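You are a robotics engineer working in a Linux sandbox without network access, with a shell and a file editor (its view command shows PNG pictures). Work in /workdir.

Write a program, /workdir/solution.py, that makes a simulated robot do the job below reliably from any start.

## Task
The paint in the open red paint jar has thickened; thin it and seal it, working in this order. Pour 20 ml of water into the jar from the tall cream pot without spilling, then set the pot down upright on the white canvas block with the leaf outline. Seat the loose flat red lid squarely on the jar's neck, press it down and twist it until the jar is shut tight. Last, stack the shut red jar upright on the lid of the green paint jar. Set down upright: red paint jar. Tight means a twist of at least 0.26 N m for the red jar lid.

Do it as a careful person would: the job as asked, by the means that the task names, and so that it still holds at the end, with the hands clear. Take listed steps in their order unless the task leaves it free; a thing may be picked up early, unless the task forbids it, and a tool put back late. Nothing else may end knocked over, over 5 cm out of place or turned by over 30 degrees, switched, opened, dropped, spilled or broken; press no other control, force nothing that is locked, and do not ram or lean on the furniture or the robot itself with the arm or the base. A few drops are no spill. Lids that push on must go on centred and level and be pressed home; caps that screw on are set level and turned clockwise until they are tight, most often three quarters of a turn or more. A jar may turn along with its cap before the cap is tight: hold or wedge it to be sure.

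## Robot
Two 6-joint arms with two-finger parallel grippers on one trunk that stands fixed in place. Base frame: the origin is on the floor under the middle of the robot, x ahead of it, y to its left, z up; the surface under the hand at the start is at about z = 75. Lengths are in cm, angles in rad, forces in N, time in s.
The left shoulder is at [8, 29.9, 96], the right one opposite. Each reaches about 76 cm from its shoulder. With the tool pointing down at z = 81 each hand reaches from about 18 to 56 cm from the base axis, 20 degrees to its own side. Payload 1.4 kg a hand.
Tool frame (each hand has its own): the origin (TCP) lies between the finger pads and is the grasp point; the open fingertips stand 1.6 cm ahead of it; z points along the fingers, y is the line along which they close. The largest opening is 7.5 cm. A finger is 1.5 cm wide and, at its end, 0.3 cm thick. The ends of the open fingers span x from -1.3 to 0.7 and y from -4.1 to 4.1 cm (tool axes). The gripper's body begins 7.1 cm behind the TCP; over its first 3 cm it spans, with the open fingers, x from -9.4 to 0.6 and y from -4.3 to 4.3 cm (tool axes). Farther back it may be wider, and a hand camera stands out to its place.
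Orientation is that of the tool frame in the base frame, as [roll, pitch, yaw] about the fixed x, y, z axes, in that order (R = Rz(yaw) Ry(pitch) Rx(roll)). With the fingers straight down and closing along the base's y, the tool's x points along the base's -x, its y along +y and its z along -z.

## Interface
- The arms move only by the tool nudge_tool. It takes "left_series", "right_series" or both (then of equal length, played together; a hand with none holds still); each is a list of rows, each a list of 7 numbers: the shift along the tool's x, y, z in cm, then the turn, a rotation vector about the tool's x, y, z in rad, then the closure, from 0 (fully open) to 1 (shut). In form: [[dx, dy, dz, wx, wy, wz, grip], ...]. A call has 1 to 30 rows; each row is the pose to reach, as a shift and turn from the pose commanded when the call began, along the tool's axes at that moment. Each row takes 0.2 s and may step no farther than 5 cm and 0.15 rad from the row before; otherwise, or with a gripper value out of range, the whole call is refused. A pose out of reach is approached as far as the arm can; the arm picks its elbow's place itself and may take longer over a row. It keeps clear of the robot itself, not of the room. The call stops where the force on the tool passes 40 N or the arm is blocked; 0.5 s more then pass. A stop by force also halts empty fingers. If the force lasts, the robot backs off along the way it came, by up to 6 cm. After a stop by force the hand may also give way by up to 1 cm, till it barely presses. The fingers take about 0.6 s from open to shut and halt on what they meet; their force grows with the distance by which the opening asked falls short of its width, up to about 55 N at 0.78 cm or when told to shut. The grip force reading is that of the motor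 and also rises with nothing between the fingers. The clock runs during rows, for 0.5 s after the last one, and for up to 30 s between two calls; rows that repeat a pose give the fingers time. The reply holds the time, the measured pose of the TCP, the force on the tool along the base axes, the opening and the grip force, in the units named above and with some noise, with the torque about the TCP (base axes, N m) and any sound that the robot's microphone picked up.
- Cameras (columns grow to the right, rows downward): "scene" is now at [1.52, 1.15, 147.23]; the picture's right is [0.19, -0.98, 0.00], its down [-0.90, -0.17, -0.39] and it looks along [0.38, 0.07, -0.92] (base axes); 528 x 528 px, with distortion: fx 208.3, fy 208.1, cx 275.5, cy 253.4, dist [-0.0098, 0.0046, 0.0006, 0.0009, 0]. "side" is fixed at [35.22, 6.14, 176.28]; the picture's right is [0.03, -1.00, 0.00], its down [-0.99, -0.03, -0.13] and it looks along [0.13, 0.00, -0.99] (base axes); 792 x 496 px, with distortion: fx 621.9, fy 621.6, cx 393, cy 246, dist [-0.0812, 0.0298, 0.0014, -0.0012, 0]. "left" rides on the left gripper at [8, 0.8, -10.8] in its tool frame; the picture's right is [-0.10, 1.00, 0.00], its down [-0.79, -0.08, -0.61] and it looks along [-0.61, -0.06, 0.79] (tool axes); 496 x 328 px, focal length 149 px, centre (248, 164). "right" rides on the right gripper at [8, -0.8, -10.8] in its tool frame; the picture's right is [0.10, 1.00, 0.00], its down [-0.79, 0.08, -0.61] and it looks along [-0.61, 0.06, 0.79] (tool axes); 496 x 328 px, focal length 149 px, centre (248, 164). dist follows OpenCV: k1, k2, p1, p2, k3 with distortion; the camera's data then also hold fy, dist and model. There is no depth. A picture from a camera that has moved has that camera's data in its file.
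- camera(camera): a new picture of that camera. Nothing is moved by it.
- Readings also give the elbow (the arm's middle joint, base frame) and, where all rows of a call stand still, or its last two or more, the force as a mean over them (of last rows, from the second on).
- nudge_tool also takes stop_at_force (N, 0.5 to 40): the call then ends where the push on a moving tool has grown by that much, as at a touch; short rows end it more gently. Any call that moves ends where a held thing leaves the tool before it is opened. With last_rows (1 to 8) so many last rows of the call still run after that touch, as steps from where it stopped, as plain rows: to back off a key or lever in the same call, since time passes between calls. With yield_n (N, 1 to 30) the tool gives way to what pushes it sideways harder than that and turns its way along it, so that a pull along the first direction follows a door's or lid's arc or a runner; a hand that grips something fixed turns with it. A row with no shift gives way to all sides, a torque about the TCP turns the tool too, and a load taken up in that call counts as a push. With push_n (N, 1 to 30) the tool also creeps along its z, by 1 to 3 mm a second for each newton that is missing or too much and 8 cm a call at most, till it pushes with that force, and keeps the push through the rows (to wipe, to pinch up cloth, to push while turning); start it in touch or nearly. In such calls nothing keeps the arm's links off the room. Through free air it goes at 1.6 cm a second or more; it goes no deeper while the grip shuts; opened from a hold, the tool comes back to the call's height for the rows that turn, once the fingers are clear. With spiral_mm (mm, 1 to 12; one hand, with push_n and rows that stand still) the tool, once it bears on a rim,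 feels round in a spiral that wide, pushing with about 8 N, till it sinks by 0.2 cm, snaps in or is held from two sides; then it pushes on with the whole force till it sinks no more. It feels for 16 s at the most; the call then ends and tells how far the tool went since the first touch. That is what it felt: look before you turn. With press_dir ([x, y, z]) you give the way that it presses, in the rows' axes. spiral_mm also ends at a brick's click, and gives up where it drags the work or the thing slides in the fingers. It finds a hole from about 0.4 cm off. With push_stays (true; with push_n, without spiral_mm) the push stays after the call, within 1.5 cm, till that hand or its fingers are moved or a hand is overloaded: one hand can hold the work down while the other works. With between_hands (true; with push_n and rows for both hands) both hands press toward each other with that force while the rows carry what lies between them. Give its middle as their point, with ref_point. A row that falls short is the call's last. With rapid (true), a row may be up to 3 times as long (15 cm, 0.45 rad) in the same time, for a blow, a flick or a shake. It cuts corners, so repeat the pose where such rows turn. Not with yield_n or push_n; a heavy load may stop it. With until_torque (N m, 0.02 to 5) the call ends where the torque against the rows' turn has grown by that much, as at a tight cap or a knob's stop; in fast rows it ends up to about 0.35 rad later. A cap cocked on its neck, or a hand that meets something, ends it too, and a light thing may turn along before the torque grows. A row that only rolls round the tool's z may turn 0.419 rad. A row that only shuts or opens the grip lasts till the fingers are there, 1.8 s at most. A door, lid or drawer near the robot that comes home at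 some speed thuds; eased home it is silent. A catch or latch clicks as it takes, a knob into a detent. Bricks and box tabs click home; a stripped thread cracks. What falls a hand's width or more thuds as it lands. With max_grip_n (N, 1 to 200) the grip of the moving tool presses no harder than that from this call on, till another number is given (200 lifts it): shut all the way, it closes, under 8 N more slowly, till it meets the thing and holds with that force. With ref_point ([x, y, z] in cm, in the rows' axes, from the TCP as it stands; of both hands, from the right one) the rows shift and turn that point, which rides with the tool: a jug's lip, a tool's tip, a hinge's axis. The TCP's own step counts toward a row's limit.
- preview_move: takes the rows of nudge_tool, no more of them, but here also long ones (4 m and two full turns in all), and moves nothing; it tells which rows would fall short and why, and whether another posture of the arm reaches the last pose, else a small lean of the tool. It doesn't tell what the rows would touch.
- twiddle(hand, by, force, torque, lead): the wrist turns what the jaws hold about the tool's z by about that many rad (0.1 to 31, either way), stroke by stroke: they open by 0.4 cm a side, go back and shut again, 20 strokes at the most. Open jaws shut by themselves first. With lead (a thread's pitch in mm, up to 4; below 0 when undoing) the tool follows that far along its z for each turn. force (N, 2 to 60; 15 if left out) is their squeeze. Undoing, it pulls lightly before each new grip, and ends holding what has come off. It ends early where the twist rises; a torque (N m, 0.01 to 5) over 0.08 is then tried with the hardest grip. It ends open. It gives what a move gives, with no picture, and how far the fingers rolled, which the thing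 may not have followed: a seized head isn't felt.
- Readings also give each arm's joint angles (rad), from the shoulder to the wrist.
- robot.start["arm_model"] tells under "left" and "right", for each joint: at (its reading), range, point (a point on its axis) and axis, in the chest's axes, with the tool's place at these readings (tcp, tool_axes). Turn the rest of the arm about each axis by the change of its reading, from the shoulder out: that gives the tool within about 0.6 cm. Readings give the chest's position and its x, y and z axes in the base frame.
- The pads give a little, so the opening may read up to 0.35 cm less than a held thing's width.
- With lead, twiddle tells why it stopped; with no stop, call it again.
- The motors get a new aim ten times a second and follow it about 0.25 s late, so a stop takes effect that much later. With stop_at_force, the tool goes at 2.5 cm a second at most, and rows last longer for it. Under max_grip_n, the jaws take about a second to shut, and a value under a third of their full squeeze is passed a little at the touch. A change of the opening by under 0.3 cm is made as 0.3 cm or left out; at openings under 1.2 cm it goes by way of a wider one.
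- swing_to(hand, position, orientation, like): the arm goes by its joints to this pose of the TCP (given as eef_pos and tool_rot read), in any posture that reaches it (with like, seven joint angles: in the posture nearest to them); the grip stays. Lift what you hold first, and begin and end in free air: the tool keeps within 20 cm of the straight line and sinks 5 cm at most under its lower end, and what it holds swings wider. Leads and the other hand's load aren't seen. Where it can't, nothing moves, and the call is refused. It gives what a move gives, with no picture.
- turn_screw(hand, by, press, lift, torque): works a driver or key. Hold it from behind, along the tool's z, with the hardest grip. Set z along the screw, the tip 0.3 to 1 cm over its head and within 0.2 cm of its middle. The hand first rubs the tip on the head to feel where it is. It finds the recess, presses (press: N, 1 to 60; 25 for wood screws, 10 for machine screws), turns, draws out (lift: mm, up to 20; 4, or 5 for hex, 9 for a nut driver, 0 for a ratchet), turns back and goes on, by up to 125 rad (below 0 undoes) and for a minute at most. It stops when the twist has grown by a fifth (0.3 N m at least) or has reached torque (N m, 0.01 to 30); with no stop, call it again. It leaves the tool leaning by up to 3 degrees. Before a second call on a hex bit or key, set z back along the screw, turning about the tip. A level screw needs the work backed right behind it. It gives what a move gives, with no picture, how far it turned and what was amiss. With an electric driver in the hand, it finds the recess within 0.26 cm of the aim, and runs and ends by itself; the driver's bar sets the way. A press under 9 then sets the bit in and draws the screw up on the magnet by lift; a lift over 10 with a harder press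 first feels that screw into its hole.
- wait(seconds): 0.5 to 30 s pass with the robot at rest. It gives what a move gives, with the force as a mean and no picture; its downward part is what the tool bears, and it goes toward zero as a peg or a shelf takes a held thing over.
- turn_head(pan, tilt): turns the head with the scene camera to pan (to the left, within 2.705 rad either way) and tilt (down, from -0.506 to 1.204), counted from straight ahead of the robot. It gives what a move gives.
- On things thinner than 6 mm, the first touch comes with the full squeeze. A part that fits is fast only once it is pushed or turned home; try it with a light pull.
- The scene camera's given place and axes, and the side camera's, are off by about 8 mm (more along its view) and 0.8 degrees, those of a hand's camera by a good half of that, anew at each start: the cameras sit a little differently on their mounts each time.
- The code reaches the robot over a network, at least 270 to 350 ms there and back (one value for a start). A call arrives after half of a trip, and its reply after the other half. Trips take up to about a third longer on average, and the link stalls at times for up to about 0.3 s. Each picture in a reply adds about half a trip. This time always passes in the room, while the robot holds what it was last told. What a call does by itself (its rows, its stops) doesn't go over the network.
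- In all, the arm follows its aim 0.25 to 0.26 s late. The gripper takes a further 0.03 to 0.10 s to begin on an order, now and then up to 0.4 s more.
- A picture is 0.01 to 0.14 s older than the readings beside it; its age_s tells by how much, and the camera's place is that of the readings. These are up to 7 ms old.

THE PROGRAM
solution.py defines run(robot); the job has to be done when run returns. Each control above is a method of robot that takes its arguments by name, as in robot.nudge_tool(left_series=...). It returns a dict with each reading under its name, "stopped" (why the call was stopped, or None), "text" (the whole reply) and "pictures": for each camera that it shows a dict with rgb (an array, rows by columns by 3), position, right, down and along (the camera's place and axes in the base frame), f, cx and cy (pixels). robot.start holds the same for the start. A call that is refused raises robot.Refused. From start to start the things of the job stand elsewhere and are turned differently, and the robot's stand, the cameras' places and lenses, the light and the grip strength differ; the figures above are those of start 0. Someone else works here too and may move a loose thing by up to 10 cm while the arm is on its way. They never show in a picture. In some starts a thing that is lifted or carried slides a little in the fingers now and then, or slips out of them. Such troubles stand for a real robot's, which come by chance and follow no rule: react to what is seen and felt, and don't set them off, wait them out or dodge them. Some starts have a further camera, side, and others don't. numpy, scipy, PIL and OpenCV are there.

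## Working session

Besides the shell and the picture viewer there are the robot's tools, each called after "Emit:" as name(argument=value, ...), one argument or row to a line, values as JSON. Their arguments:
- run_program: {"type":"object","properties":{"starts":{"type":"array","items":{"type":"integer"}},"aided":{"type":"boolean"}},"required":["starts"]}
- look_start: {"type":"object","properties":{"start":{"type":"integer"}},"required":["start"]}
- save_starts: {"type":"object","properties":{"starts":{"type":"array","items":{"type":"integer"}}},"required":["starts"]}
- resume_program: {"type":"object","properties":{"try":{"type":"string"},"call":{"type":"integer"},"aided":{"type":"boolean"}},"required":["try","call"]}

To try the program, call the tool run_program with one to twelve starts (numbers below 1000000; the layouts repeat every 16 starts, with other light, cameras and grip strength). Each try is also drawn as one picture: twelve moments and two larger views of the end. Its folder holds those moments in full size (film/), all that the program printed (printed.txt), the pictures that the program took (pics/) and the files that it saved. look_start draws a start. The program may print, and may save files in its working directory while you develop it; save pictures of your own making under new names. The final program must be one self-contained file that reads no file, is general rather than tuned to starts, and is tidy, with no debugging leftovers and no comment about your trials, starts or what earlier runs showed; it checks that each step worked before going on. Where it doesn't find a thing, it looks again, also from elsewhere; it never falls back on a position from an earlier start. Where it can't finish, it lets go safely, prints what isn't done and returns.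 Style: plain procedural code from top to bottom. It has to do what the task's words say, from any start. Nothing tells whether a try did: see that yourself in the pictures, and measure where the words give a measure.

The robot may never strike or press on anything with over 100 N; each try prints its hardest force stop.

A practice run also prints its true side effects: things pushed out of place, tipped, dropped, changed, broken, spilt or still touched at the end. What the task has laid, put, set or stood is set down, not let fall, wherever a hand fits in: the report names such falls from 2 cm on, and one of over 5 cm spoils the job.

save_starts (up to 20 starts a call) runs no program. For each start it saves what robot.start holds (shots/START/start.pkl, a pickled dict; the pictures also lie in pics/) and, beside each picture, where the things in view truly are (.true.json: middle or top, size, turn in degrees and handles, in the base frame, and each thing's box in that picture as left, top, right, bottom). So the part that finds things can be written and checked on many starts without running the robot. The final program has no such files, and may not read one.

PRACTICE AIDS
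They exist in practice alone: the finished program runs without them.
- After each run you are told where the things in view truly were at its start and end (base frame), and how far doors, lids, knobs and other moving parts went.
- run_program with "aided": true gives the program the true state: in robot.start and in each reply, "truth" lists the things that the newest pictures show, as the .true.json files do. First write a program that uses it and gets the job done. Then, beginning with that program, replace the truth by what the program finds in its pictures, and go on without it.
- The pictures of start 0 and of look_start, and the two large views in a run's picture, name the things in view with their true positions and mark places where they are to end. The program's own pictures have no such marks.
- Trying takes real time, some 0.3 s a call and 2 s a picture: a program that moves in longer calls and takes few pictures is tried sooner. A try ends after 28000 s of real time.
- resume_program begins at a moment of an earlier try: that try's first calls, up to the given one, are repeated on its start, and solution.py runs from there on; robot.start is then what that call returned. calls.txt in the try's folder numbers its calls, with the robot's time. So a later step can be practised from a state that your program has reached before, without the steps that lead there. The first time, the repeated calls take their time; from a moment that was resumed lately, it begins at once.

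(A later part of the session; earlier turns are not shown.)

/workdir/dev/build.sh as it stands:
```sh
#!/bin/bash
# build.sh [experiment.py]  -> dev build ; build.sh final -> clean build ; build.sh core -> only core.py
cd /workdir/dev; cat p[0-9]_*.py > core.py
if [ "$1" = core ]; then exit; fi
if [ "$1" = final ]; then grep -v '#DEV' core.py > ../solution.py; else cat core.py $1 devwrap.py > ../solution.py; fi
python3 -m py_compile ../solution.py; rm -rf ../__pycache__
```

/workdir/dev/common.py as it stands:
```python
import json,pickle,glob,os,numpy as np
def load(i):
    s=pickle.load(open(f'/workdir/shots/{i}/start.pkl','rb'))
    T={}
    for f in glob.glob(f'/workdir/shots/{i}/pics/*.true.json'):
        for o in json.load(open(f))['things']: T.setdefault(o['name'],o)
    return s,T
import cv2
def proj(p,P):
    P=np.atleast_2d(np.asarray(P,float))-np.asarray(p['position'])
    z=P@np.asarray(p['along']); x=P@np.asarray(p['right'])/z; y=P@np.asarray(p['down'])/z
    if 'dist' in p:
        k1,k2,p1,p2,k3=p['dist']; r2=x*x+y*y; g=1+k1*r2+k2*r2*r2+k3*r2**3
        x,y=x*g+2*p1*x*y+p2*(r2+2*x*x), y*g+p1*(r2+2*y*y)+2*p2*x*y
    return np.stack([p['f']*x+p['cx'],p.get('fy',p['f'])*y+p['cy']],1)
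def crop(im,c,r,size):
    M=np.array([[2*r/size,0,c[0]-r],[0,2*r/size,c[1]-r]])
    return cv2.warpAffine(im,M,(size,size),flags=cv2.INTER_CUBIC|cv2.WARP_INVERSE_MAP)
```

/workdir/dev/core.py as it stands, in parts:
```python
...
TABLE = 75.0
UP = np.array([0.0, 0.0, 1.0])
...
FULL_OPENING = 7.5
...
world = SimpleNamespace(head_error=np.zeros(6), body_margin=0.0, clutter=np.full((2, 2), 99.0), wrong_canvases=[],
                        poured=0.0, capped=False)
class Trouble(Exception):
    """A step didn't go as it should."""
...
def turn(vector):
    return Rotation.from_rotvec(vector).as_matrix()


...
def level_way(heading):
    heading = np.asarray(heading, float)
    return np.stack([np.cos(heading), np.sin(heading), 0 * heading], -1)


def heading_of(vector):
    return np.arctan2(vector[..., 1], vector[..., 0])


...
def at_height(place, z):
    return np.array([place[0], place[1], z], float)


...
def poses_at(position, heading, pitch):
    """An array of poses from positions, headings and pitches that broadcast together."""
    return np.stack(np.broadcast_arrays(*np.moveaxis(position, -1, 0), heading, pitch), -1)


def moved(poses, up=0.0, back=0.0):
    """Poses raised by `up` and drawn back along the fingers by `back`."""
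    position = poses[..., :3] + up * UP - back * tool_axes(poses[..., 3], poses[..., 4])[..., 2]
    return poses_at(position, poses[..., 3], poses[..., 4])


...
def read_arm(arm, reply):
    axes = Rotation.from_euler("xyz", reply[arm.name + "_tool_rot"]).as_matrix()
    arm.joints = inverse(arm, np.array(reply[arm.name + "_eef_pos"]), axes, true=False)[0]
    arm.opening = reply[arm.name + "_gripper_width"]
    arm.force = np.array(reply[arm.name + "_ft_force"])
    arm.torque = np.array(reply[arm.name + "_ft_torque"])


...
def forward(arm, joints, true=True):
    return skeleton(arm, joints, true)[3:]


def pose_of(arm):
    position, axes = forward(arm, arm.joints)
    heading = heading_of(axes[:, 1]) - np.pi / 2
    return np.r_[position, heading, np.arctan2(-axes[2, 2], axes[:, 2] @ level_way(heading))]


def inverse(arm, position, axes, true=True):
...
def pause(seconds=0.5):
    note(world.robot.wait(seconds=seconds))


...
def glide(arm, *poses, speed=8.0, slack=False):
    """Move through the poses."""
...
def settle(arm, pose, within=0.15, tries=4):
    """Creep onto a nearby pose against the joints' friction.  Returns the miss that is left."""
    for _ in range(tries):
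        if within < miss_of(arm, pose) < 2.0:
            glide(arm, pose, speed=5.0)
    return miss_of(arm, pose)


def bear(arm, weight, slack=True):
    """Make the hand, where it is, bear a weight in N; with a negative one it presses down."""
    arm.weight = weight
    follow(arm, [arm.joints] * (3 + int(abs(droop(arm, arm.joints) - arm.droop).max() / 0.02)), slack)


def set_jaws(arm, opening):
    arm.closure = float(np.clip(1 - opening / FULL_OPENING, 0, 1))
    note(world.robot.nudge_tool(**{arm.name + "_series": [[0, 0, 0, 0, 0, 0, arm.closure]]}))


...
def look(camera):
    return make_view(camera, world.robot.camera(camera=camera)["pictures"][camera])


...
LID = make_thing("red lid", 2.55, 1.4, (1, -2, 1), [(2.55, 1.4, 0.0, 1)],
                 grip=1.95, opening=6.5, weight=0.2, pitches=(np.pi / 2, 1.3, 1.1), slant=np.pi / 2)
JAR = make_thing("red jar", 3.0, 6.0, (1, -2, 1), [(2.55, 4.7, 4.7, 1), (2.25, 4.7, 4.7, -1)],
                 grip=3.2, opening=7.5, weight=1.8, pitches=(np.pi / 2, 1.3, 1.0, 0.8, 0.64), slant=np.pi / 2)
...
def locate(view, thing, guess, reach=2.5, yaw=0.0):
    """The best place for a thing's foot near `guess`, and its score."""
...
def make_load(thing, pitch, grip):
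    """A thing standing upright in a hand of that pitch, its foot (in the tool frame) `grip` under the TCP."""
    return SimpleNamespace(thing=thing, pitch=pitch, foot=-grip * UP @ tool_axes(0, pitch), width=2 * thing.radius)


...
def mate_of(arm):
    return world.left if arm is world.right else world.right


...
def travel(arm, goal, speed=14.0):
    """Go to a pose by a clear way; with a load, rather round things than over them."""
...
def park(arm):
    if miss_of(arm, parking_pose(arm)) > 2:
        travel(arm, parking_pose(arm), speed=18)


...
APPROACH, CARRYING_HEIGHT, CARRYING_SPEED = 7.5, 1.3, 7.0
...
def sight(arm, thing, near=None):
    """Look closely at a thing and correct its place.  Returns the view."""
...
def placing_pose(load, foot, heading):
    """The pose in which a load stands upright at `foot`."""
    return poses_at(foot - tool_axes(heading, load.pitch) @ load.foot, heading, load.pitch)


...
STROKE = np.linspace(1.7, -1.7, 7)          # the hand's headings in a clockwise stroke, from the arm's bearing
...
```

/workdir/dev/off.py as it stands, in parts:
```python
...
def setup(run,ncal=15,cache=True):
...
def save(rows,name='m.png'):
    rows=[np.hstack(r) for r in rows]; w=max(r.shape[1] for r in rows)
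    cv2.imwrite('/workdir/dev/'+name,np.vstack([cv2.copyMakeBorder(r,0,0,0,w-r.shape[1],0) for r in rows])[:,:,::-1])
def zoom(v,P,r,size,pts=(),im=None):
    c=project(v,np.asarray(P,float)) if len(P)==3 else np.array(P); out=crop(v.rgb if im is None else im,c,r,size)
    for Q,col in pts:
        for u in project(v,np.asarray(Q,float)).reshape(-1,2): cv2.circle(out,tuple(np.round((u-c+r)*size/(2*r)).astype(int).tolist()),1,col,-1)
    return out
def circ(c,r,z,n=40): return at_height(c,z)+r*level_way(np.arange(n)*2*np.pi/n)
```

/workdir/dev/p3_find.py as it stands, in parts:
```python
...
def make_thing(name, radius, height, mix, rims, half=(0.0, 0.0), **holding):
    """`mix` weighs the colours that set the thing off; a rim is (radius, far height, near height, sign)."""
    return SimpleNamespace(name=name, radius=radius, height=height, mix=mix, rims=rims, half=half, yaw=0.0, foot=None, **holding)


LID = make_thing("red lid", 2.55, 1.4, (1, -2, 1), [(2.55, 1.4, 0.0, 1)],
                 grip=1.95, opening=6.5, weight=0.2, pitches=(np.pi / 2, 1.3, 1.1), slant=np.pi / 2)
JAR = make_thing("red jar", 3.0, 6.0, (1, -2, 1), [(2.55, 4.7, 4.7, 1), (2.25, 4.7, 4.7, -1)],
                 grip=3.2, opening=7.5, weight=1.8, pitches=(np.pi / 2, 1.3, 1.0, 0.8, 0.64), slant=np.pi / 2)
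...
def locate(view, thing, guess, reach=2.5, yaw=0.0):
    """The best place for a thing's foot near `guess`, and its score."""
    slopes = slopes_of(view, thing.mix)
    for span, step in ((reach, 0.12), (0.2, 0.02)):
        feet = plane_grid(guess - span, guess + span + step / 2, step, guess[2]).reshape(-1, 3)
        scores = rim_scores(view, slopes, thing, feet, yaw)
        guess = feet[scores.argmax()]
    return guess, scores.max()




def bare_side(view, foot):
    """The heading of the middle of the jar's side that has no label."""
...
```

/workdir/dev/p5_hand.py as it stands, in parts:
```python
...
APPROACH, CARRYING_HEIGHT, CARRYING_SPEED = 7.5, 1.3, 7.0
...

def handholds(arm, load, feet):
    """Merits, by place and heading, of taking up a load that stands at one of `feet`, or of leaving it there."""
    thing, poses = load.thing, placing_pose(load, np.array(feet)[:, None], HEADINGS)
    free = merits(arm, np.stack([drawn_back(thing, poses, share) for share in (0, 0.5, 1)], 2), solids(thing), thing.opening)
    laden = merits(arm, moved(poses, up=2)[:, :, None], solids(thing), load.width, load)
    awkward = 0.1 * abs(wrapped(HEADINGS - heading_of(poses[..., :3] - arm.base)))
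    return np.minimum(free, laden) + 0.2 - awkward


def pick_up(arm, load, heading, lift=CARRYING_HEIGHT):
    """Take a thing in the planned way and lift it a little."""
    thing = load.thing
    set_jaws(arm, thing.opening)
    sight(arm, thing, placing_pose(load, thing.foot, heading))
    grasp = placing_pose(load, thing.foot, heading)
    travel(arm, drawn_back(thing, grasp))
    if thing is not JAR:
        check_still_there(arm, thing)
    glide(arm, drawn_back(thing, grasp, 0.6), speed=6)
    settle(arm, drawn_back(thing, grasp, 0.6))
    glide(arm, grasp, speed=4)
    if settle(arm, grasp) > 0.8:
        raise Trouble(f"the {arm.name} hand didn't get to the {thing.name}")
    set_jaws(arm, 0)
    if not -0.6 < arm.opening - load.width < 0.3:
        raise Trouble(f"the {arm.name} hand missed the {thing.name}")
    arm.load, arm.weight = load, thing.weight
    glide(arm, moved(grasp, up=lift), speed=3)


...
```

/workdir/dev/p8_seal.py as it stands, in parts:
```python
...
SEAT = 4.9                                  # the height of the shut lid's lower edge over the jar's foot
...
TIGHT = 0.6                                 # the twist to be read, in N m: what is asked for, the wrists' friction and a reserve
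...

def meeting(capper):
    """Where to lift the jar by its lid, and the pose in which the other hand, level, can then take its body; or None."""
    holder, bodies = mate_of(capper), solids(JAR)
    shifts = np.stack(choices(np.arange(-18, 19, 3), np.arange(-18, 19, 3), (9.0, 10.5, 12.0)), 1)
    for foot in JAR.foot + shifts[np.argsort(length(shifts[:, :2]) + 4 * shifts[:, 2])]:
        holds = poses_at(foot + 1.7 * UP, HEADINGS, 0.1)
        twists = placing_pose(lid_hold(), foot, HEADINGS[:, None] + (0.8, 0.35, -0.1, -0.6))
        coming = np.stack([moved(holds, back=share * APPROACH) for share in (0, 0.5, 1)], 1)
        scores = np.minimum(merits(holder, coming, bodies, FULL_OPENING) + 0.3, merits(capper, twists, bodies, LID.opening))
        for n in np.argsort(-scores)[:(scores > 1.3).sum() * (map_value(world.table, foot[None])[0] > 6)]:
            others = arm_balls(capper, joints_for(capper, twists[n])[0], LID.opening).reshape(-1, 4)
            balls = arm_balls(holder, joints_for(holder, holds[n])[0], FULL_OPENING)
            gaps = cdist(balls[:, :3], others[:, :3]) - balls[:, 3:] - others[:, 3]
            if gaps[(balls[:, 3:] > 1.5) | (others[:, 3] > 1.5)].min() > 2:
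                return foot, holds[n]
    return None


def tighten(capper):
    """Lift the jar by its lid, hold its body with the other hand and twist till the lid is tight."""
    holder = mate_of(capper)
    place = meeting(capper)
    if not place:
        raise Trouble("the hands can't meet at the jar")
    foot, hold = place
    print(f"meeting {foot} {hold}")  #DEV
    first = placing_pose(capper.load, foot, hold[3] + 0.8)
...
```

```bash
cd /workdir/dev
cat > t37.py <<'E'
from off import *
import sys
D,V,T=setup(sys.argv[1]); a=getattr(world,sys.argv[4]); last=None
for k in range(int(sys.argv[2]),min(int(sys.argv[3]),len(D['log']))+1):
    e=D['log'][k-1]
    if e['name']=='camera' or isinstance(e['reply'],tuple): continue
    read_arm(a,e['reply']); T={o['name']:o for o in e['reply'].get('truth',[])}
    s=' '.join(f"{T[n]['centre']} y{T[n]['yaw']:.0f} t{T[n]['tilt']}" for n in sys.argv[5:] if n in T)
    if s!=last: print(k,pose_of(a),a.opening,'Fz',a.force[2],s)
    last=s
E
python3 t37.py 034_start103 152 168 right 'red jar lid'; ls -d ../runs/0{08,09,10,11,23,25}*; python3 - <<'E'
import pickle,glob
for r in sorted(glob.glob('/workdir/runs/0*_start13')):
    try: D=pickle.load(open(r+'/log.pkl','rb'))
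    except Exception: continue
    prev=None;out=[]
    for k,e in enumerate(D['log'],1):
        if isinstance(e['reply'],tuple): continue
        T={o['name']:o for o in e['reply'].get('truth',[])}
        if 'red jar lid' in T and 'red paint jar' in T:
            l,j=T['red jar lid']['centre'],T['red paint jar']['centre']; d=[round(a-b,1) for a,b in zip(l,j)]
            if abs(d[0])<1 and abs(d[1])<1 and 2.9<d[2]<5 and d!=prev and len(out)<5: out.append((k,d))
            prev=d
    if out: print(r[-11:],out)
E
```

```text
152 [36.99 -2.09 84.32  1.23  1.58] 6.5 Fz 0.9 [37.0, -2.7, 75.7] y180 t0
160 [36.9  -2.   76.65  1.22  1.58] 4.94 Fz 1.6 [36.7, -2.6, 75.7] y180 t0
161 [36.97 -1.98 78.2   1.22  1.58] 4.94 Fz -2.0 [36.8, -2.6, 77.2] y-180 t0
162 [38.45 -5.17 87.2  -4.08  1.57] 4.94 Fz 0.4 [38.1, -5.7, 86.3] y-124 t0
165 [ 42.08 -10.09  84.7   -4.08   1.57] 4.94 Fz 1.7 [41.8, -10.6, 83.9] y-124 t0
166 [ 42.18 -10.28  83.28  -4.08   1.57] 4.94 Fz 2.2 [41.9, -10.8, 82.5] y-124 t0
167 [ 42.17 -10.21  83.52  -4.08   1.57] 4.94 Fz -0.6 [41.9, -10.8, 82.7] y-124 t0
168 [ 42.17 -10.18  82.48  -4.08   1.57] 4.94 Fz 5.8 [41.9, -10.8, 81.7] y-124 t0
../runs/008_start13
../runs/009_start13
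../runs/010_start13
../runs/011_start13
../runs/023_start13
../runs/025_start13
010_start13 [(66, [0.2, 0.0, 4.4]), (67, [0.1, 0.0, 4.3]), (68, [0.0, 0.1, 4.3]), (69, [0.0, 0.1, 4.4]), (70, [0.2, -0.1, 4.4])]
011_start13 [(66, [0.2, 0.0, 4.4]), (67, [0.1, 0.0, 4.3]), (68, [0.0, 0.1, 4.3]), (69, [0.0, 0.1, 4.4]), (70, [0.2, -0.1, 4.4])]
022_start13 [(66, [0.2, 0.0, 4.4]), (67, [0.1, 0.0, 4.3]), (68, [0.0, 0.1, 4.3]), (69, [0.0, 0.1, 4.4]), (70, [0.2, -0.1, 4.4])]
023_start13 [(61, [0.2, 0.1, 4.3]), (62, [-0.1, 0.0, 4.3]), (63, [0.0, -0.1, 4.5]), (64, [0.1, -0.1, 4.5]), (65, [0.0, 0.0, 4.5])]
024_start13 [(61, [0.2, 0.1, 4.3]), (62, [-0.1, 0.0, 4.3]), (63, [0.0, -0.1, 4.5]), (64, [0.1, -0.1, 4.5]), (65, [0.0, 0.0, 4.5])]
025_start13 [(61, [0.2, 0.1, 4.3]), (62, [-0.1, 0.0, 4.3]), (63, [0.0, -0.1, 4.5]), (64, [0.1, -0.1, 4.5]), (65, [0.0, 0.0, 4.5])]
```

```bash
cd /workdir/dev; cat > e14.py <<'E'
REPLAY=('034_start103',164)
def rel():
    T=world.robot.truth; return np.subtract(T['red jar lid']['centre'],T['red paint jar']['centre']),T['red jar lid']['tilt'],T['red paint jar']['centre'][:2]
def seat_lid(arm):
    heading = heading_of(JAR.foot - arm.base) + STROKE[0]
    view = sight(arm, JAR, poses_at(JAR.foot, heading, np.pi / 2))
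    arm.load.foot=np.array([-.07,.02,1.5])
    rim = placing_pose(arm.load, JAR.foot + 6 * UP, heading)
    travel(arm, moved(rim, up=2), CARRYING_SPEED); pause(); look(arm.name)
    for dy in (-.4,-.3,-.2,-.1,0,.1,.2):
        p=rim+[0,dy,0,0,0]
        glide(arm, moved(p, up=.5), speed=3); settle(arm, moved(p, up=.5), within=0.08); pause(); look(arm.name)
        print('hover',pose_of(arm)-rim,rel())
        glide(arm, moved(p, up=-.1), speed=1.5); print(' touch',pose_of(arm)-rim,rel(),arm.force)
        bear(arm,-4); look(arm.name); print(' press',pose_of(arm)-rim,rel(),arm.force)
        if rel()[0][2]<3.3: break
        bear(arm,.2)
    raise SystemExit
E
cat x0.py e14.py > e.py; ./build.sh e.py
```

```text
(no output)
```

Emit:
resume_program(
  try="034_start103",
  call=164,
  aided=true,
)

```text
start 103: the program ran to its end; ended at 427 s after 68 calls; force stops 0; side effects: jar red/cap is still touched; picture: runs/035_start103/film.png
truly, at the start (base frame, cm): brush pot middle [47.6, -19.7, 80.0], turned 22.0 degrees; red paint jar middle [43.5, 7.5, 78.0], turned 51.0 degrees; leaf canvas block middle [37.4, -36.8, 75.8], turned -58.0 degrees; green paint jar middle [58.0, -10.7, 78.0], turned -45.0 degrees; red jar lid middle [37.0, -2.7, 75.7], turned 180.0 degrees; green jar lid middle [58.0, -10.7, 80.6], turned -45.0 degrees
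truly, at the end (base frame, cm): brush pot middle [37.2, -37.2, 81.6], turned -59.0 degrees; red paint jar middle [41.6, -10.7, 78.0], turned 51.0 degrees; leaf canvas block middle [37.4, -36.8, 75.8], turned -58.0 degrees; green paint jar middle [58.0, -10.7, 78.0], turned -45.0 degrees; red jar lid middle [41.6, -10.7, 81.0], turned -124.0 degrees; green jar lid middle [58.0, -10.7, 80.6], turned -45.0 degrees; yellow jar lid middle [68.0, -11.9, 80.6], turned -36.0 degrees; yellow paint jar middle [68.0, -11.9, 78.0], turned -36.0 degrees; juice cup middle [68.6, -21.0, 79.9], turned 180.0 degrees; water bottle middle [78.2, -30.6, 89.4], turned 158.0 degrees; sponge middle [58.0, 57.0, 76.6]
truly, parts that move: bottle side tripod leg turns from 0 (shut) to 72 (open) degrees: -0 at the start, -0 to -0 on the way, -0 at the end; camera swivel turns from -90 (shut) to 90 (open) degrees: -0 at the start, -0 to -0 on the way, -0 at the end; back tripod leg turns from 0 (shut) to 72 (open) degrees: -0 at the start, -0 to -0 on the way, -0 at the end; camera head turns from -30 (shut) to 30 (open) degrees: -0 at the start, -0 to -0 on the way, -0 at the end
#164 sight red jar [ 42.14 -10.14  75.  ] moved [-0.02 -0.14  0.  ] score 0.75
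#174 hover [-0.02 -0.29  0.57 -6.28 -0.  ] (array([ 0. , -0.5,  4.2]), 1, [41.9, -10.6])
#175  touch [-0.15 -0.47 -0.04 -6.28  0.  ] (array([-0.1, -0.7,  3.7]), 0, [41.9, -10.6]) [-2.8 -2.   3.1]
#177  press [-0.19 -0.46 -0.09 -6.29 -0.  ] (array([-0.1, -0.7,  3.7]), 0, [41.9, -10.6]) [-2.7 -0.4  5.9]
#185 hover [-0.12 -0.51  0.55 -6.28 -0.  ] (array([-0.1, -0.7,  4.2]), 1, [41.9, -10.6])
#186  touch [ 0.03 -0.19 -0.01 -6.28  0.  ] (array([ 0.2, -0.5,  3.7]), 1, [41.9, -10.6]) [1.5 0.3 3.2]
#188  press [-0.02 -0.2  -0.05 -6.28 -0.  ] (array([ 0.1, -0.5,  3.7]), 1, [41.9, -10.6]) [ 0.1 -0.7  5.5]
#196 hover [-0.16 -0.32  0.47 -6.28 -0.  ] (array([-0.1, -0.5,  4.2]), 0, [41.9, -10.6])
#197  touch [-0.01 -0.1  -0.01 -6.28  0.  ] (array([ 0.1, -0.4,  3.7]), 0, [41.9, -10.6]) [0.4 0.3 3.3]
#199  press [-0.05 -0.07 -0.06 -6.28 -0.  ] (array([ 0.1, -0.4,  3.7]), 0, [41.9, -10.6]) [ 1.6 -0.2  6.6]
#207 hover [ 0.07 -0.16  0.43 -6.28  0.  ] (array([ 0.1, -0.3,  4.1]), 0, [41.9, -10.6])
#208  touch [-0.01 -0.11 -0.01 -6.28 -0.  ] (array([ 0. , -0.3,  3.7]), 1, [41.9, -10.6]) [4.1 2.7 1.3]
#210  press [-0.14  0.   -0.09 -6.28 -0.01] (array([ 0. , -0.3,  3.7]), 1, [41.9, -10.6]) [ 1.1 -0.6  6.2]
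#218 hover [ 0.18  0.01  0.58 -6.28  0.  ] (array([ 0.2, -0.2,  4.2]), 0, [41.9, -10.6])
#219  touch [-0.11  0.07 -0.03 -6.29 -0.  ] (array([ 0. , -0.2,  3.7]), 1, [41.9, -10.6]) [-1.8 -1.3  2.6]
#221  press [-0.14  0.12 -0.1  -6.29 -0.01] (array([ 0. , -0.3,  3.7]), 1, [41.9, -10.5]) [ 0.2 -0.5  6.5]
#229 hover [ 0.14  0.18  0.48 -6.28 -0.  ] (array([ 0.2, -0.1,  4.2]), 1, [41.9, -10.6])
#230  touch [-0.03  0.1  -0.03 -6.28 -0.  ] (array([ 0. , -0.1,  3.7]), 1, [41.9, -10.6]) [-2.2 -2.   2.3]
#232  press [-0.39  0.06 -0.75 -6.28 -0.01] (array([0., 0., 3.]), 1, [41.6, -10.7]) [-3.3 -1.   3.9]
#232 cpu 19
```

```bash
cd /workdir/dev; cat > t38.py <<'E'
from off import *
D,V,T=setup('035_start103'); a=world.right
V=[v for v in V if v.call>=164]; rows=[]
for v in V:
    p,R=forward(a,v.joints); lt,jt=[np.array(v.truth[n]['centre']) for n in('red jar lid','red paint jar')]
    lf,ls=locate(v,LID,p+R@[0,0,1.5],1.0); jf,js=locate(v,JAR,np.array([42.14,-10.14,75]),1.0)
    print(v.call,'lid in hand',(lf-p)@R,'%.2f'%ls,'jar',jf,'%.2f'%js,'rel',(lf-jf)[:2],'true',lt-jt)
    rows.append(zoom(v,at_height(jf,80.5),45,400,[(circ(lf,2.55,lf[2]+1.4,24),(0,255,0)),(circ(lf,2.55,lf[2],24),(0,255,255)),(circ(jf,2.55,79.7,24),(0,0,255))]))
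save([rows[:3],[rows[3],rows[-2],rows[-1]]])
E
python3 t38.py
```

```text
calibration: 105 pairs of pictures agree within 0.48 px
164 lid in hand [0.22 0.01 1.5 ] 0.76 jar [ 42.14 -10.14  75.  ] 0.75 rel [-3.81  4.77] true [-3.8  4.9  8.3]
167 lid in hand [ 0.21 -0.02  1.5 ] 0.69 jar [ 42.08 -10.18  75.  ] 0.37 rel [-0.14 -0.11] true [-0.2  0.   5.6]
174 lid in hand [ 0.47 -0.1   1.5 ] 0.71 jar [ 42.02 -10.14  75.  ] 0.17 rel [ 0.3  -0.64] true [ 0.  -0.5  4.2]
177 lid in hand [ 0.34 -0.1   1.5 ] 0.69 jar [ 41.92 -10.3   75.  ] 0.13 rel [ 0.17 -0.59] true [-0.1 -0.7  3.7]
185 lid in hand [ 0.49 -0.19  1.5 ] 0.57 jar [ 42.04 -10.26  75.  ] 0.17 rel [ 0.24 -0.73] true [-0.1 -0.7  4.2]
188 lid in hand [ 0.31 -0.05  1.5 ] 0.72 jar [ 41.9  -10.08  75.  ] 0.13 rel [ 0.28 -0.52] true [ 0.1 -0.5  3.7]
196 lid in hand [ 0.5  -0.18  1.5 ] 0.60 jar [ 42.02 -10.12  75.  ] 0.18 rel [ 0.23 -0.68] true [-0.1 -0.5  4.2]
199 lid in hand [ 0.36 -0.05  1.5 ] 0.73 jar [ 41.94 -10.04  75.  ] 0.13 rel [ 0.26 -0.5 ] true [ 0.1 -0.4  3.7]
207 lid in hand [ 0.49 -0.06  1.5 ] 0.74 jar [ 42.08 -10.14  75.  ] 0.17 rel [ 0.31 -0.57] true [ 0.1 -0.3  4.1]
210 lid in hand [ 0.42 -0.06  1.5 ] 0.70 jar [ 41.92 -10.02  75.  ] 0.14 rel [ 0.2  -0.47] true [ 0.  -0.3  3.7]
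218 lid in hand [ 0.5  -0.03  1.5 ] 0.69 jar [ 42.02 -10.04  75.  ] 0.17 rel [ 0.45 -0.48] true [ 0.2 -0.2  4.2]
221 lid in hand [ 0.45 -0.07  1.5 ] 0.75 jar [41.92 -9.92 75.  ] 0.15 rel [ 0.23 -0.44] true [ 0.  -0.3  3.7]
229 lid in hand [0.59 0.01 1.5 ] 0.66 jar [ 42.04 -10.04  75.  ] 0.21 rel [ 0.44 -0.44] true [ 0.2 -0.1  4.2]
232 lid in hand [ 0.42 -0.03  1.49] 0.77 jar [ 41.7  -10.24  75.  ] 0.14 rel [ 0.14 -0.21] true [0. 0. 3.]
```

View /workdir/dev/m.png

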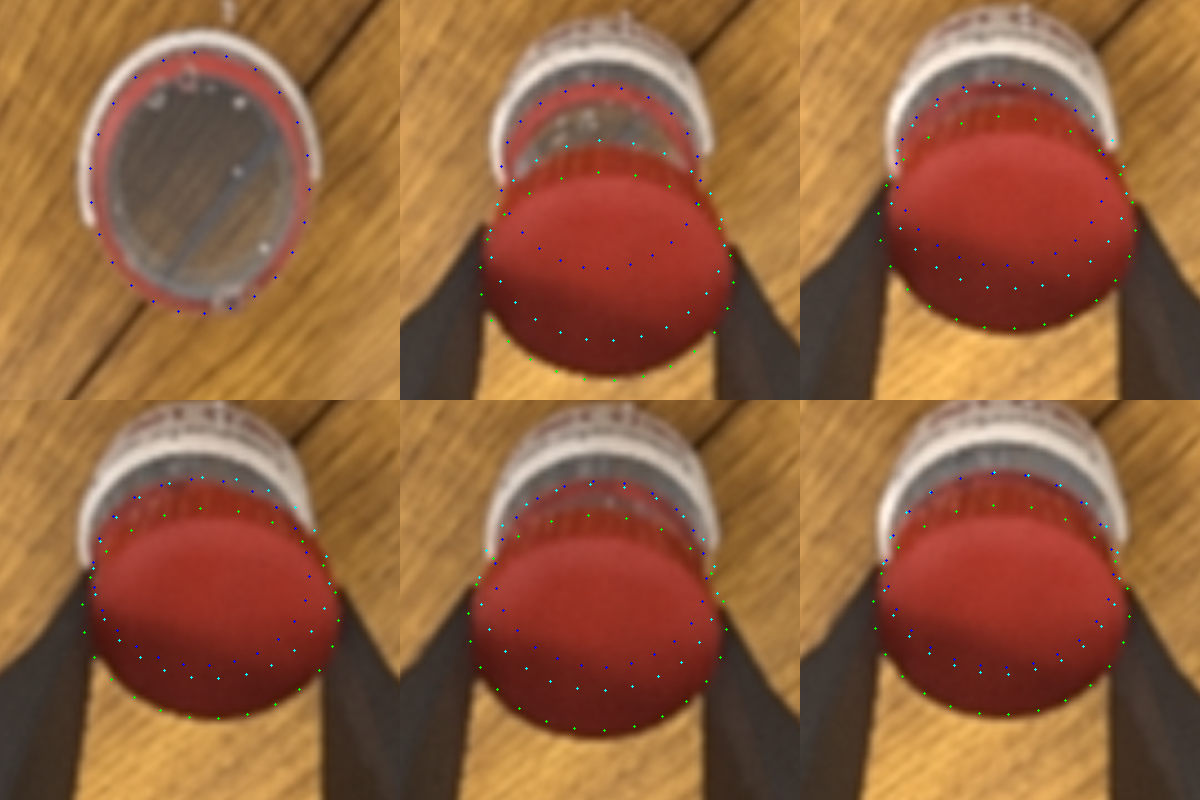

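```bash
cd /workdir/dev; python3 - <<'E'
s=open('p8_seal.py').read()
a=s.index('def seat_lid'); b=s.index('def meeting')
s=s[:a]+'''def touch_down(arm, pose):
    """Lower the held lid from just over a pose till it bears lightly.  Returns the hand's height."""
    bear(arm, LID.weight)
    glide(arm, moved(pose, up=0.5), speed=3)
    settle(arm, moved(pose, up=0.5), within=0.1, tries=2)
    glide(arm, moved(pose, up=-0.1), speed=1.5)
    bear(arm, -4)
    print(f"touch {pose_of(arm)[:3] - pose[:3]}")  #DEV
    return pose_of(arm)[2]


def seat_lid(arm):
    """Feel the height of the jar's rim, then set the held lid down round the middle till it sinks over the neck."""
    heading = heading_of(JAR.foot - arm.base) + STROKE[0]
    for _ in range(3):
        view = sight(arm, JAR, poses_at(JAR.foot, heading, np.pi / 2))
        position, axes = forward(arm, view.joints)
        foot, score = locate(view, LID, position + axes @ arm.load.foot, reach=1.0)
        print(f"lid in hand {arm.load.foot} {(foot - position) @ axes} {score:.2f}")  #DEV
        if score > 0.2:
            arm.load.foot = (foot - position) @ axes
        mouth = JAR.foot + JAR.height * UP
        beside = placing_pose(arm.load, mouth + 0.8 * level_way(heading + np.pi / 2), heading)
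        travel(arm, moved(beside, up=2), CARRYING_SPEED)
        rim = touch_down(arm, beside)
        for n in range(10 * (abs(rim - beside[2]) < 0.9)):
            pose = placing_pose(arm.load, mouth + 0.09 * np.sqrt(n) * level_way(2.4 * n), heading)
            if touch_down(arm, moved(pose, up=rim - beside[2])) < rim - 0.4:
                return
        bear(arm, LID.weight)
        glide(arm, moved(pose_of(arm), up=2), speed=3)
    raise Trouble("the lid doesn't go down over the neck")


def screw_on(arm):
    """Press the seated lid and turn it most of the way down its thread; the hand then has the jar by its lid."""
    bear(arm, -8)
    JAR.foot = at_height(carried_foot(arm), TABLE)
    poses = placing_pose(arm.load, carried_foot(arm), heading_of(JAR.foot - arm.base) + STROKE)
    arm.load.foot = arm.load.foot + (0, 0, carried_foot(arm)[2] - TABLE - 0.3)
    arm.load.thing = JAR
    set_capped(True)
    glide(arm, *poses[1:], speed=15, slack=True)
    print(f"twisted: {pose_of(arm) - poses[-1]} T {arm.torque} F {arm.force}")  #DEV
    bear(arm, 0)


def lid_hold():
    """The jar, held from above by its lid."""
    load = make_load(JAR, np.pi / 2, SEAT + LID.grip)
    load.width = 2 * LID.radius
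    return load


def set_capped(capped):
    """With its lid on, the jar is one thing with it."""
    world.capped, LID.foot = capped, None
    JAR.height, JAR.rims = (SEAT + LID.height, [(LID.radius, SEAT + LID.height, SEAT, 1)]) if capped else (6.0, RING)


'''+s[b:]
a=s.index('def tighten')
s=s[:a]+'''def twist(capper, foot, heading):
    """Turn the lid by one stroke while the other hand holds the jar.  Returns the twist that is read at its end."""
    holder, turned, torque = mate_of(capper), 0.0, 0.0
    while turned < 1.4 and torque < TIGHT:
        turned += 0.06 if torque > 0.25 else 0.14
        glide(capper, placing_pose(capper.load, foot, heading - turned), speed=4, slack=True)
        pause()
        torque = (capper.torque[2] - holder.torque[2]) / 2
        print(f"turned {turned:.2f} twist {torque:.2f}") if torque > 0.2 or turned > 1.39 else 0  #DEV
    bear(capper, JAR.weight)
    return torque


def tighten(capper):
    """Lift the jar by its lid, hold its body with the other hand and twist till the lid is tight."""
    holder, place = mate_of(capper), meeting(capper)
    if not place:
        raise Trouble("the hands can't meet at the jar")
    foot, hold = place
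    print(f"meeting {foot} {hold}")  #DEV
    first = placing_pose(capper.load, foot, hold[3] + 0.8)
    set_jaws(holder, FULL_OPENING)
    capper.weight = JAR.weight
    glide(capper, moved(pose_of(capper), up=CARRYING_HEIGHT), speed=3)
    travel(capper, first, CARRYING_SPEED)
    settle(capper, first)
    travel(holder, moved(hold, back=APPROACH))
    glide(holder, moved(hold, back=4.5), speed=5)
    settle(holder, moved(hold, back=4.5))
    glide(holder, hold, speed=4)
    for _ in range(6):
        settle(holder, hold, within=0.25)
        set_jaws(holder, 0)
        print(f"held {holder.opening} {capper.opening}")  #DEV
        if holder.opening < 2:
            set_capped(False)
            capper.load, capper.weight = make_load(LID, np.pi / 2, LID.grip), LID.weight
        if not -0.6 < holder.opening - 2 * JAR.radius < 0.3:
            raise Trouble(f"the {holder.name} hand missed the jar")
        torque = twist(capper, foot, first[3])
        set_jaws(holder, FULL_OPENING)
        if torque >= TIGHT:
            print(f"the lid is tight: {torque:.2f} N m read")
            glide(holder, moved(pose_of(holder), back=APPROACH), speed=5)
            return park(holder)
        glide(capper, first, speed=12, slack=True)
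        settle(capper, first)
    raise Trouble("the lid doesn't get tight")
'''
open('p8_seal.py','w').write(s)

s=open('p3_find.py').read()
s=s.replace('''LID = make_thing("red lid"''','''RING = [(2.55, 4.7, 4.7, 1), (2.25, 4.7, 4.7, -1)]
LID = make_thing("red lid"''')
s=s.replace('''(1, -2, 1), [(2.55, 4.7, 4.7, 1), (2.25, 4.7, 4.7, -1)],''','''(1, -2, 1), RING,''')
s=s.replace("scores.max()\n\n\n\n\n","scores.max()\n\n\n")
open('p3_find.py','w').write(s)

s=open('p5_hand.py').read()
s=s.replace('''    arm.load, arm.weight = load, thing.weight
    glide(arm, moved(grasp, up=lift), speed=3)
''','''    position, axes = forward(arm, arm.joints)
    load.foot, load.pitch = (thing.foot - position) @ axes * (1, 0, 1), pose_of(arm)[4]
    arm.load, arm.weight = load, thing.weight
    glide(arm, moved(pose_of(arm), up=lift), speed=3)
''')
s=s.replace('''def handholds(''','''def carried_foot(arm):
    position, axes = forward(arm, arm.joints)
    return position + axes @ arm.load.foot


def handholds(''')
open('p5_hand.py','w').write(s)
E
./build.sh x0.py; cat > tail.sh <<'E'
#!/bin/bash
# tail.sh run [pattern to drop]
grep -v -E "^#[0-9]+ (ring|step|wood on|${2:-zzz})" /workdir/runs/$1*/printed.txt | cut -c1-150
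E
chmod +x tail.sh
```

```text
(no output)
```

Emit:
run_program(
  starts=[96,98,100,101],
  aided=true,
)

```text
start 96: the program ran to its end; ended at 898 s after 447 calls; force stops 0; side effects: jar red tipped; picture: runs/036_start96/film.png
truly, at the start (base frame, cm): brush pot middle [50.1, 9.2, 80.0], turned -2.0 degrees; red paint jar middle [53.0, 31.9, 78.0], turned -171.0 degrees; leaf canvas block middle [42.8, -15.1, 75.8], turned 84.0 degrees; green paint jar middle [63.0, 11.8, 78.0], turned -45.0 degrees; red jar lid middle [42.0, 19.8, 75.7], turned -180.0 degrees; juice cup middle [73.6, -16.0, 79.9], turned 180.0 degrees; green jar lid middle [63.0, 11.8, 80.6], turned -45.0 degrees; water bottle middle [83.2, -25.6, 89.4], turned 158.0 degrees
truly, at the end (base frame, cm): brush pot middle [42.6, -15.1, 81.6], turned -31.0 degrees; red paint jar middle [68.5, 5.8, 77.9], turned 125.0 degrees; leaf canvas block middle [42.8, -15.1, 75.8], turned 84.0 degrees; green paint jar middle [63.0, 11.8, 78.0], turned -45.0 degrees
-0.38  0.  ] score 0.88
#143 wood on red lid 0.00
#153 sight red jar [37.88  4.04 75.  ] moved [-0.18 -0.3   0.  ] score 0.37
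#153 lid in hand [ 0.01 -0.    1.99] [-0.05 -0.01  1.99] 0.73
#160 touch [ 0.15  0.16 -0.12]
#166 touch [ 0.06  0.07 -0.01]
#172 touch [-0.03  0.23 -0.02]
#176 touch [0.13 0.01 0.04]
#182 touch [-0.14  0.23  0.03]
#188 touch [-0.04  0.03  0.01]
#193 touch [0.04 0.11 0.01]
#199 touch [-0.    0.09 -0.01]
#203 touch [0.1  0.1  0.02]
#209 touch [-0.19  0.35 -0.7 ]
#212 twisted: [-0.17  0.21 -0.13  0.01  0.  ] T [-0.2  -0.12  0.02] F [ 1.6 -1.6  7.5]
#213 meeting [43.95 13.58 84.  ] [43.95 13.58 85.7   0.7   0.1 ]
#225 held 5.87 4.94
#245 turned 1.40 twist 0.06
#253 held 5.83 4.94
#265 turned 0.84 twist 0.23
#267 turned 0.98 twist 0.35
#269 turned 1.04 twist 0.41
#271 turned 1.10 twist 0.43
#273 turned 1.16 twist 0.51
#275 turned 1.22 twist 0.50
#277 turned 1.28 twist 0.67
#279 the lid is tight: 0.67 N m read
#287 set down red jar: [-0.11  0.11  0.01  0.   -0.  ]
#294 sight red jar [43.88 14.   75.  ] moved [-0.12 -0.    0.  ] score 0.69
#304   [304] STOPPED stopped in row 6 (left hand): the held thing left the tool; the commanded pose is now the measured one
#304   [304] stopped in row 6 (left hand) : the held thing left the tool; the commanded pose is now the measured one
#304 the red jar slipped from the left hand
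#323 sight red jar [52.15 11.   75.  ] moved [ 0.8  -0.52  0.  ] score 0.34
#333 sight green jar [64.43  9.67 75.  ] moved [ 1.32 -0.16  0.  ] score 0.70
#339 set down red jar: [-0.03 -0.1   0.16  0.    0.  ]
#345 sight red jar [62.57  7.81 81.3 ] moved [-1.86 -1.86  0.  ] score 0.22
#345 stacked off by [-1.86 -1.86  6.3 ]
#345 the red jar doesn't stand in the middle of the green lid
#352 sight red jar [65.25  0.16 75.  ] moved [ 0.2  -1.76  0.  ] score 0.35
#361 the right hand missed the red jar
#369 sight red jar [65.35  0.24 75.  ] moved [ 0.28 -1.7   0.  ] score 0.36
#378 the right hand missed the red jar
#386 sight red jar [65.35  0.22 75.  ] moved [ 0.28 -1.68  0.  ] score 0.37
#395 the right hand missed the red jar
#403 sight red jar [65.29  0.22 75.  ] moved [ 0.24 -1.7   0.  ] score 0.37
#415 the right hand missed the red jar
#423 sight red jar [65.19  0.1  75.  ] moved [ 0.12 -1.82  0.  ] score 0.37
#428 the right hand missed the red jar
#436 sight red jar [65.23  0.18 75.  ] moved [ 0.18 -1.76  0.  ] score 0.34
#445 the right hand missed the red jar
#447 not done: stacking the red jar on the green jar
#447 cpu 24

start 98: the program ran to its end; ended at 767 s after 362 calls; force stops 0; side effects: none; picture: runs/036_start98/film.png
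truly, at the start (base frame, cm): brush pot middle [43.5, -4.1, 80.0], turned 79.0 degrees; red paint jar middle [46.0, 14.7, 78.0], turned -15.0 degrees; leaf canvas block middle [39.4, -16.4, 75.8], turned -179.0 degrees; green paint jar middle [61.8, -3.0, 78.0], turned -45.0 degrees; red jar lid middle [40.8, 5.0, 75.7], turned 180.0 degrees; framed basket painting middle [60.6, -74.3, 101.9], turned 144.0 degrees; green jar lid middle [61.8, -3.0, 80.6], turned -45.0 degrees
truly, at the end (base frame, cm): brush pot middle [43.5, -4.1, 80.0], turned 79.0 degrees; red paint jar middle [46.0, 14.7, 78.0], turned -15.0 degrees; leaf canvas block middle [39.4, -16.4, 75.8], turned -179.0 degrees; green paint jar middle [61.8, -3.0, 78.0], turned -45.0 degrees; sponge middle [53.0, 52.0, 76.6]
#48 calibration: 105 pairs of pictures agree within 0.50 px
#53 sight leaf canvas [ 40.08 -16.53  75.  ] moved [0.08 0.14 0.  ] score 0.54
#53 that canvas shows no leaf
#60 sight leaf canvas [79.74 17.3  75.  ] moved [ 2.74 -0.7   0.  ] score 0.66
#60 that canvas shows no leaf
#112 not found: leaf canvas
#162 not found: leaf canvas
#212 not found: leaf canvas
#262 not found: leaf canvas
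#312 not found: leaf canvas
#362 not found: leaf canvas
#362 not done: pouring 20 ml of water into the red jar; standing the pot on the leaf canvas; shutting the red jar tight; stacking the red jar on the green jar
#362 cpu 102

start 100: the program ran to its end; ended at 1128 s after 500 calls; force stops 0; side effects: none; picture: runs/036_start100/film.png
truly, at the start (base frame, cm): brush pot middle [50.0, -11.3, 80.0], turned 180.0 degrees; red paint jar middle [50.8, -2.9, 78.0], turned -106.0 degrees; leaf canvas block middle [52.6, -31.5, 75.8], turned 122.0 degrees; green paint jar middle [63.0, -5.3, 78.0], turned -45.0 degrees; red jar lid middle [42.0, 2.7, 75.7], turned 180.0 degrees; green jar lid middle [63.0, -5.3, 80.6], turned -45.0 degrees
truly, at the end (base frame, cm): brush pot middle [47.7, -11.2, 80.0], turned -172.0 degrees; red paint jar middle [35.0, 8.2, 78.0], turned 4.0 degrees; leaf canvas block middle [52.6, -31.5, 75.8], turned 122.0 degrees; green paint jar middle [63.0, -5.3, 78.0], turned -45.0 degrees
truly, parts that move: bottle side tripod leg turns from 0 (shut) to 72 (open) degrees: -0 at the start, -0 to -0 on the way, -0 at the end; camera swivel turns from -90 (shut) to 90 (open) degrees: -0 at the start, -0 to -0 on the way, -0 at the end; camera head turns from -30 (shut) to 30 (open) degrees: -0 at the start, -0 to -0 on the way, -0 at the end; front tripod leg turns from 0 (shut) to 72 (open) degrees: -0 at the start, -0 to -0 on the way, -0 at the end; back tripod leg turns from 0 (shut) to 72 (open) degrees: -0 at the start, -0 to -0 on the way, -0 at the end
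t 1.3
#336 tilt 1.240 is 1.239 level 1.80 poured 0.0
#339 ring [-0.41 -0.17 -0.4 ] 11
#340 the red jar isn't where it was
#346 set down pot: [-0.3  -0.07 -0.11  0.01  0.01]
#356 sight leaf canvas [ 52.86 -32.34  75.  ] moved [-0.14 -0.34  0.  ] score 0.55
#360 sight red jar [35.83  7.9  75.  ] moved [-0.5 -0.1  0. ] score 0.54
#360 plan right p0.55 [35.83  7.9  75.  ] True h 2.44 sw 0.8 side 1.94 bare 2.28
#363 sight red jar [35.87  7.96 75.  ] moved [0.04 0.06 0.  ] score 0.55
#368 sight pot [ 49.13 -11.77  75.  ] moved [-0.  -0.1  0. ] score 0.96
#370 wood on pot 0.00
#380 ring [-0.11 -0.05 -0.36] 19
#380 step 6.1 next 2.6
#383 ring [-0.19 -0.08 -0.37] 14
#383 step 4.4 next 1.3
#383 pot shift [ 0.25  0.   -0.15] score 0.60
#387 ring [-0.19 -0.08 -0.39] 12
#387 step 4.4 next 1.6
#387 tilt 1.240 is 1.242 level 1.78 poured 0.0
#390 ring [-0.19 -0.08 -0.4 ] 11
#391 the red jar isn't where it was
#398 set down pot: [-0.23 -0.18 -0.24  0.    0.  ]
#408 sight leaf canvas [ 52.86 -32.32  75.  ] moved [-0.14 -0.32  0.  ] score 0.55
#412 sight red jar [35.82  7.88 75.  ] moved [-0.18 -0.12  0.  ] score 0.53
#412 plan right p0.55 [35.82  7.88 75.  ] True h 2.44 sw 0.8 side 1.94 bare 2.10
#415 sight red jar [35.94  8.06 75.  ] moved [0.12 0.18 0.  ] score 0.55
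#420 sight pot [ 48.75 -11.73  75.  ] moved [ 0.04 -0.1   0.  ] score 0.95
#422 wood on pot 0.01
#432 ring [-0.26 -0.11 -0.39] 14
#432 step 5.5 next 1.7
#435 ring [ 0.07  0.03 -0.39] 12
#436 the red jar isn't where it was
#441 set down pot: [-0.09 -0.15 -0.08 -0.    0.  ]
#451 sight leaf canvas [ 52.86 -32.32  75.  ] moved [-0.14 -0.32  0.  ] score 0.56
#455 sight red jar [35.82  7.92 75.  ] moved [-0.18 -0.08  0.  ] score 0.53
#455 plan right p0.55 [35.82  7.92 75.  ] True h 2.44 sw 0.8 side 1.94 bare 2.08
#458 sight red jar [35.96  8.04 75.  ] moved [0.14 0.12 0.  ] score 0.55
#463 sight pot [ 48.69 -11.69  75.  ] moved [ 0.06 -0.12  0.  ] score 0.96
#465 wood on pot 0.00
#476 ring [-0.18 -0.08 -0.37] 16
#476 step 5.2 next 2.3
#479 ring [-0.3  -0.12 -0.4 ] 17
#479 step 4.2 next 1.7
#479 pot shift [0.2 0.  0. ] score 0.43
#484 ring [-0.26 -0.11 -0.4 ] 13
#484 step 3.8 next 1.4
#484 tilt 1.240 is 1.237 level 1.80 poured 0.0
#487 ring [-0.3  -0.12 -0.42] 11
#488 the red jar isn't where it was
#495 set down pot: [-0.05 -0.15 -0.09  0.    0.  ]
#500 not done: pouring 20 ml of water into the red jar; standing the pot on the leaf canvas; shutting the red jar tight; stacking the red jar on the green jar
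#500 cpu 46

start 101: the program ran to its end; ended at 724 s after 307 calls; force stops 0; side effects: none; picture: runs/036_start101/film.png
truly, at the start (base frame, cm): brush pot middle [43.2, -9.7, 80.0], turned 160.0 degrees; red paint jar middle [46.5, 13.8, 78.0], turned -79.0 degrees; leaf canvas block middle [49.4, -25.4, 75.8], turned -2.0 degrees; green paint jar middle [67.8, -3.0, 78.0], turned -45.0 degrees; red jar lid middle [46.8, 5.0, 75.7], turned 180.0 degrees
truly, at the end (base frame, cm): brush pot middle [41.6, -9.0, 80.0], turned 158.0 degrees; red paint jar middle [46.5, 13.8, 78.0], turned -79.0 degrees; leaf canvas block middle [49.4, -25.4, 75.8], turned -2.0 degrees; green paint jar middle [67.8, -3.0, 78.0], turned -45.0 degrees; sponge middle [58.0, 52.0, 76.6]
truly, parts that move: bottle side tripod leg turns from 0 (shut) to 72 (open) degrees: -0 at the start, -0 to -0 on the way, -0 at the end; camera swivel turns from -90 (shut) to 90 (open) degrees: -0 at the start, -0 to -0 on the way, -0 at the end; ink pad lid turns from 0 (shut) to 175 (open) degrees: 175 at the start, 175 to 175 on the way, 175 at the end
-0.62
#138 sight red jar [46.79 14.24 75.  ] moved [0.24 0.52 0.  ] score 0.54
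#143 sight pot [43.04 -9.75 75.  ] moved [ 0.2  -0.34  0.  ] score 0.51
#145 wood on pot 0.00
#154 the right hand has no clear way to [60.6  6.1 80.9]
#157 set down pot: [-0.29  0.29 -0.07  0.    0.01]
#169 sight leaf canvas [62.06 71.15 75.  ] moved [2.06 1.48 0.  ] score 0.38
#172 sight red jar [46.58 13.81 75.  ] moved [-0.42  0.14  0.  ] score 0.67
#172 plan left p0.55 [46.58 13.81 75.  ] True h -1.75 sw -0.4 side -1.05 bare -0.52
#176 sight red jar [46.82 14.35 75.  ] moved [0.24 0.54 0.  ] score 0.51
#181 sight pot [42.83 -9.55 75.  ] moved [ 0.26 -0.36  0.  ] score 0.47
#183 wood on pot 0.00
#188 the right hand has no clear way to [60.6  6.2 80.9]
#193 set down pot: [-0.09  0.29 -0.09  0.    0.01]
#205 sight leaf canvas [62.08 71.21 75.  ] moved [2.08 1.54 0.  ] score 0.38
#208 sight red jar [46.57 13.75 75.  ] moved [-0.1   0.08  0.  ] score 0.66
#208 plan left p0.55 [46.57 13.75 75.  ] True h -1.75 sw -0.4 side -1.05 bare -0.52
#212 sight red jar [46.81 14.29 75.  ] moved [0.24 0.54 0.  ] score 0.54
#217 sight pot [42.57 -9.42 75.  ] moved [ 0.22 -0.32  0.  ] score 0.54
#219 wood on pot 0.00
#228 the right hand has no clear way to [60.6  6.1 80.9]
#231 set down pot: [-0.23  0.15 -0.08 -0.    0.01]
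#243 sight leaf canvas [62.06 71.15 75.  ] moved [2.06 1.48 0.  ] score 0.40
#246 sight red jar [46.56 13.76 75.  ] moved [-0.44 -0.24  0.  ] score 0.63
#246 plan left p0.55 [46.56 13.76 75.  ] True h -1.75 sw -0.4 side -1.05 bare -0.59
#250 sight red jar [46.84 14.38 75.  ] moved [0.28 0.62 0.  ] score 0.54
#255 sight pot [42.34 -9.38 75.  ] moved [ 0.24 -0.34  0.  ] score 0.52
#257 wood on pot 0.03
#265 the right hand has no clear way to [60.6  6.1 80.9]
#268 set down pot: [-0.24  0.19 -0.08  0.    0.  ]
#280 sight leaf canvas [62.1  71.11 75.  ] moved [2.1  1.44 0.  ] score 0.39
#283 sight red jar [46.57 13.78 75.  ] moved [-0.76 -0.22  0.  ] score 0.64
#283 plan left p0.55 [46.57 13.78 75.  ] True h -1.75 sw -0.4 side -1.05 bare -0.57
#287 sight red jar [46.83 14.38 75.  ] moved [0.26 0.6  0.  ] score 0.51
#292 sight pot [42.01 -9.32 75.  ] moved [ 0.22 -0.34  0.  ] score 0.54
#294 wood on pot 0.00
#299 the right hand has no clear way to [60.6  6.2 80.9]
#302 set down pot: [-0.28  0.19 -0.08 -0.    0.01]
#307 not done: pouring 20 ml of water into the red jar; standing the pot on the leaf canvas; shutting the red jar tight; stacking the red jar on the green jar
#307 cpu 61
```

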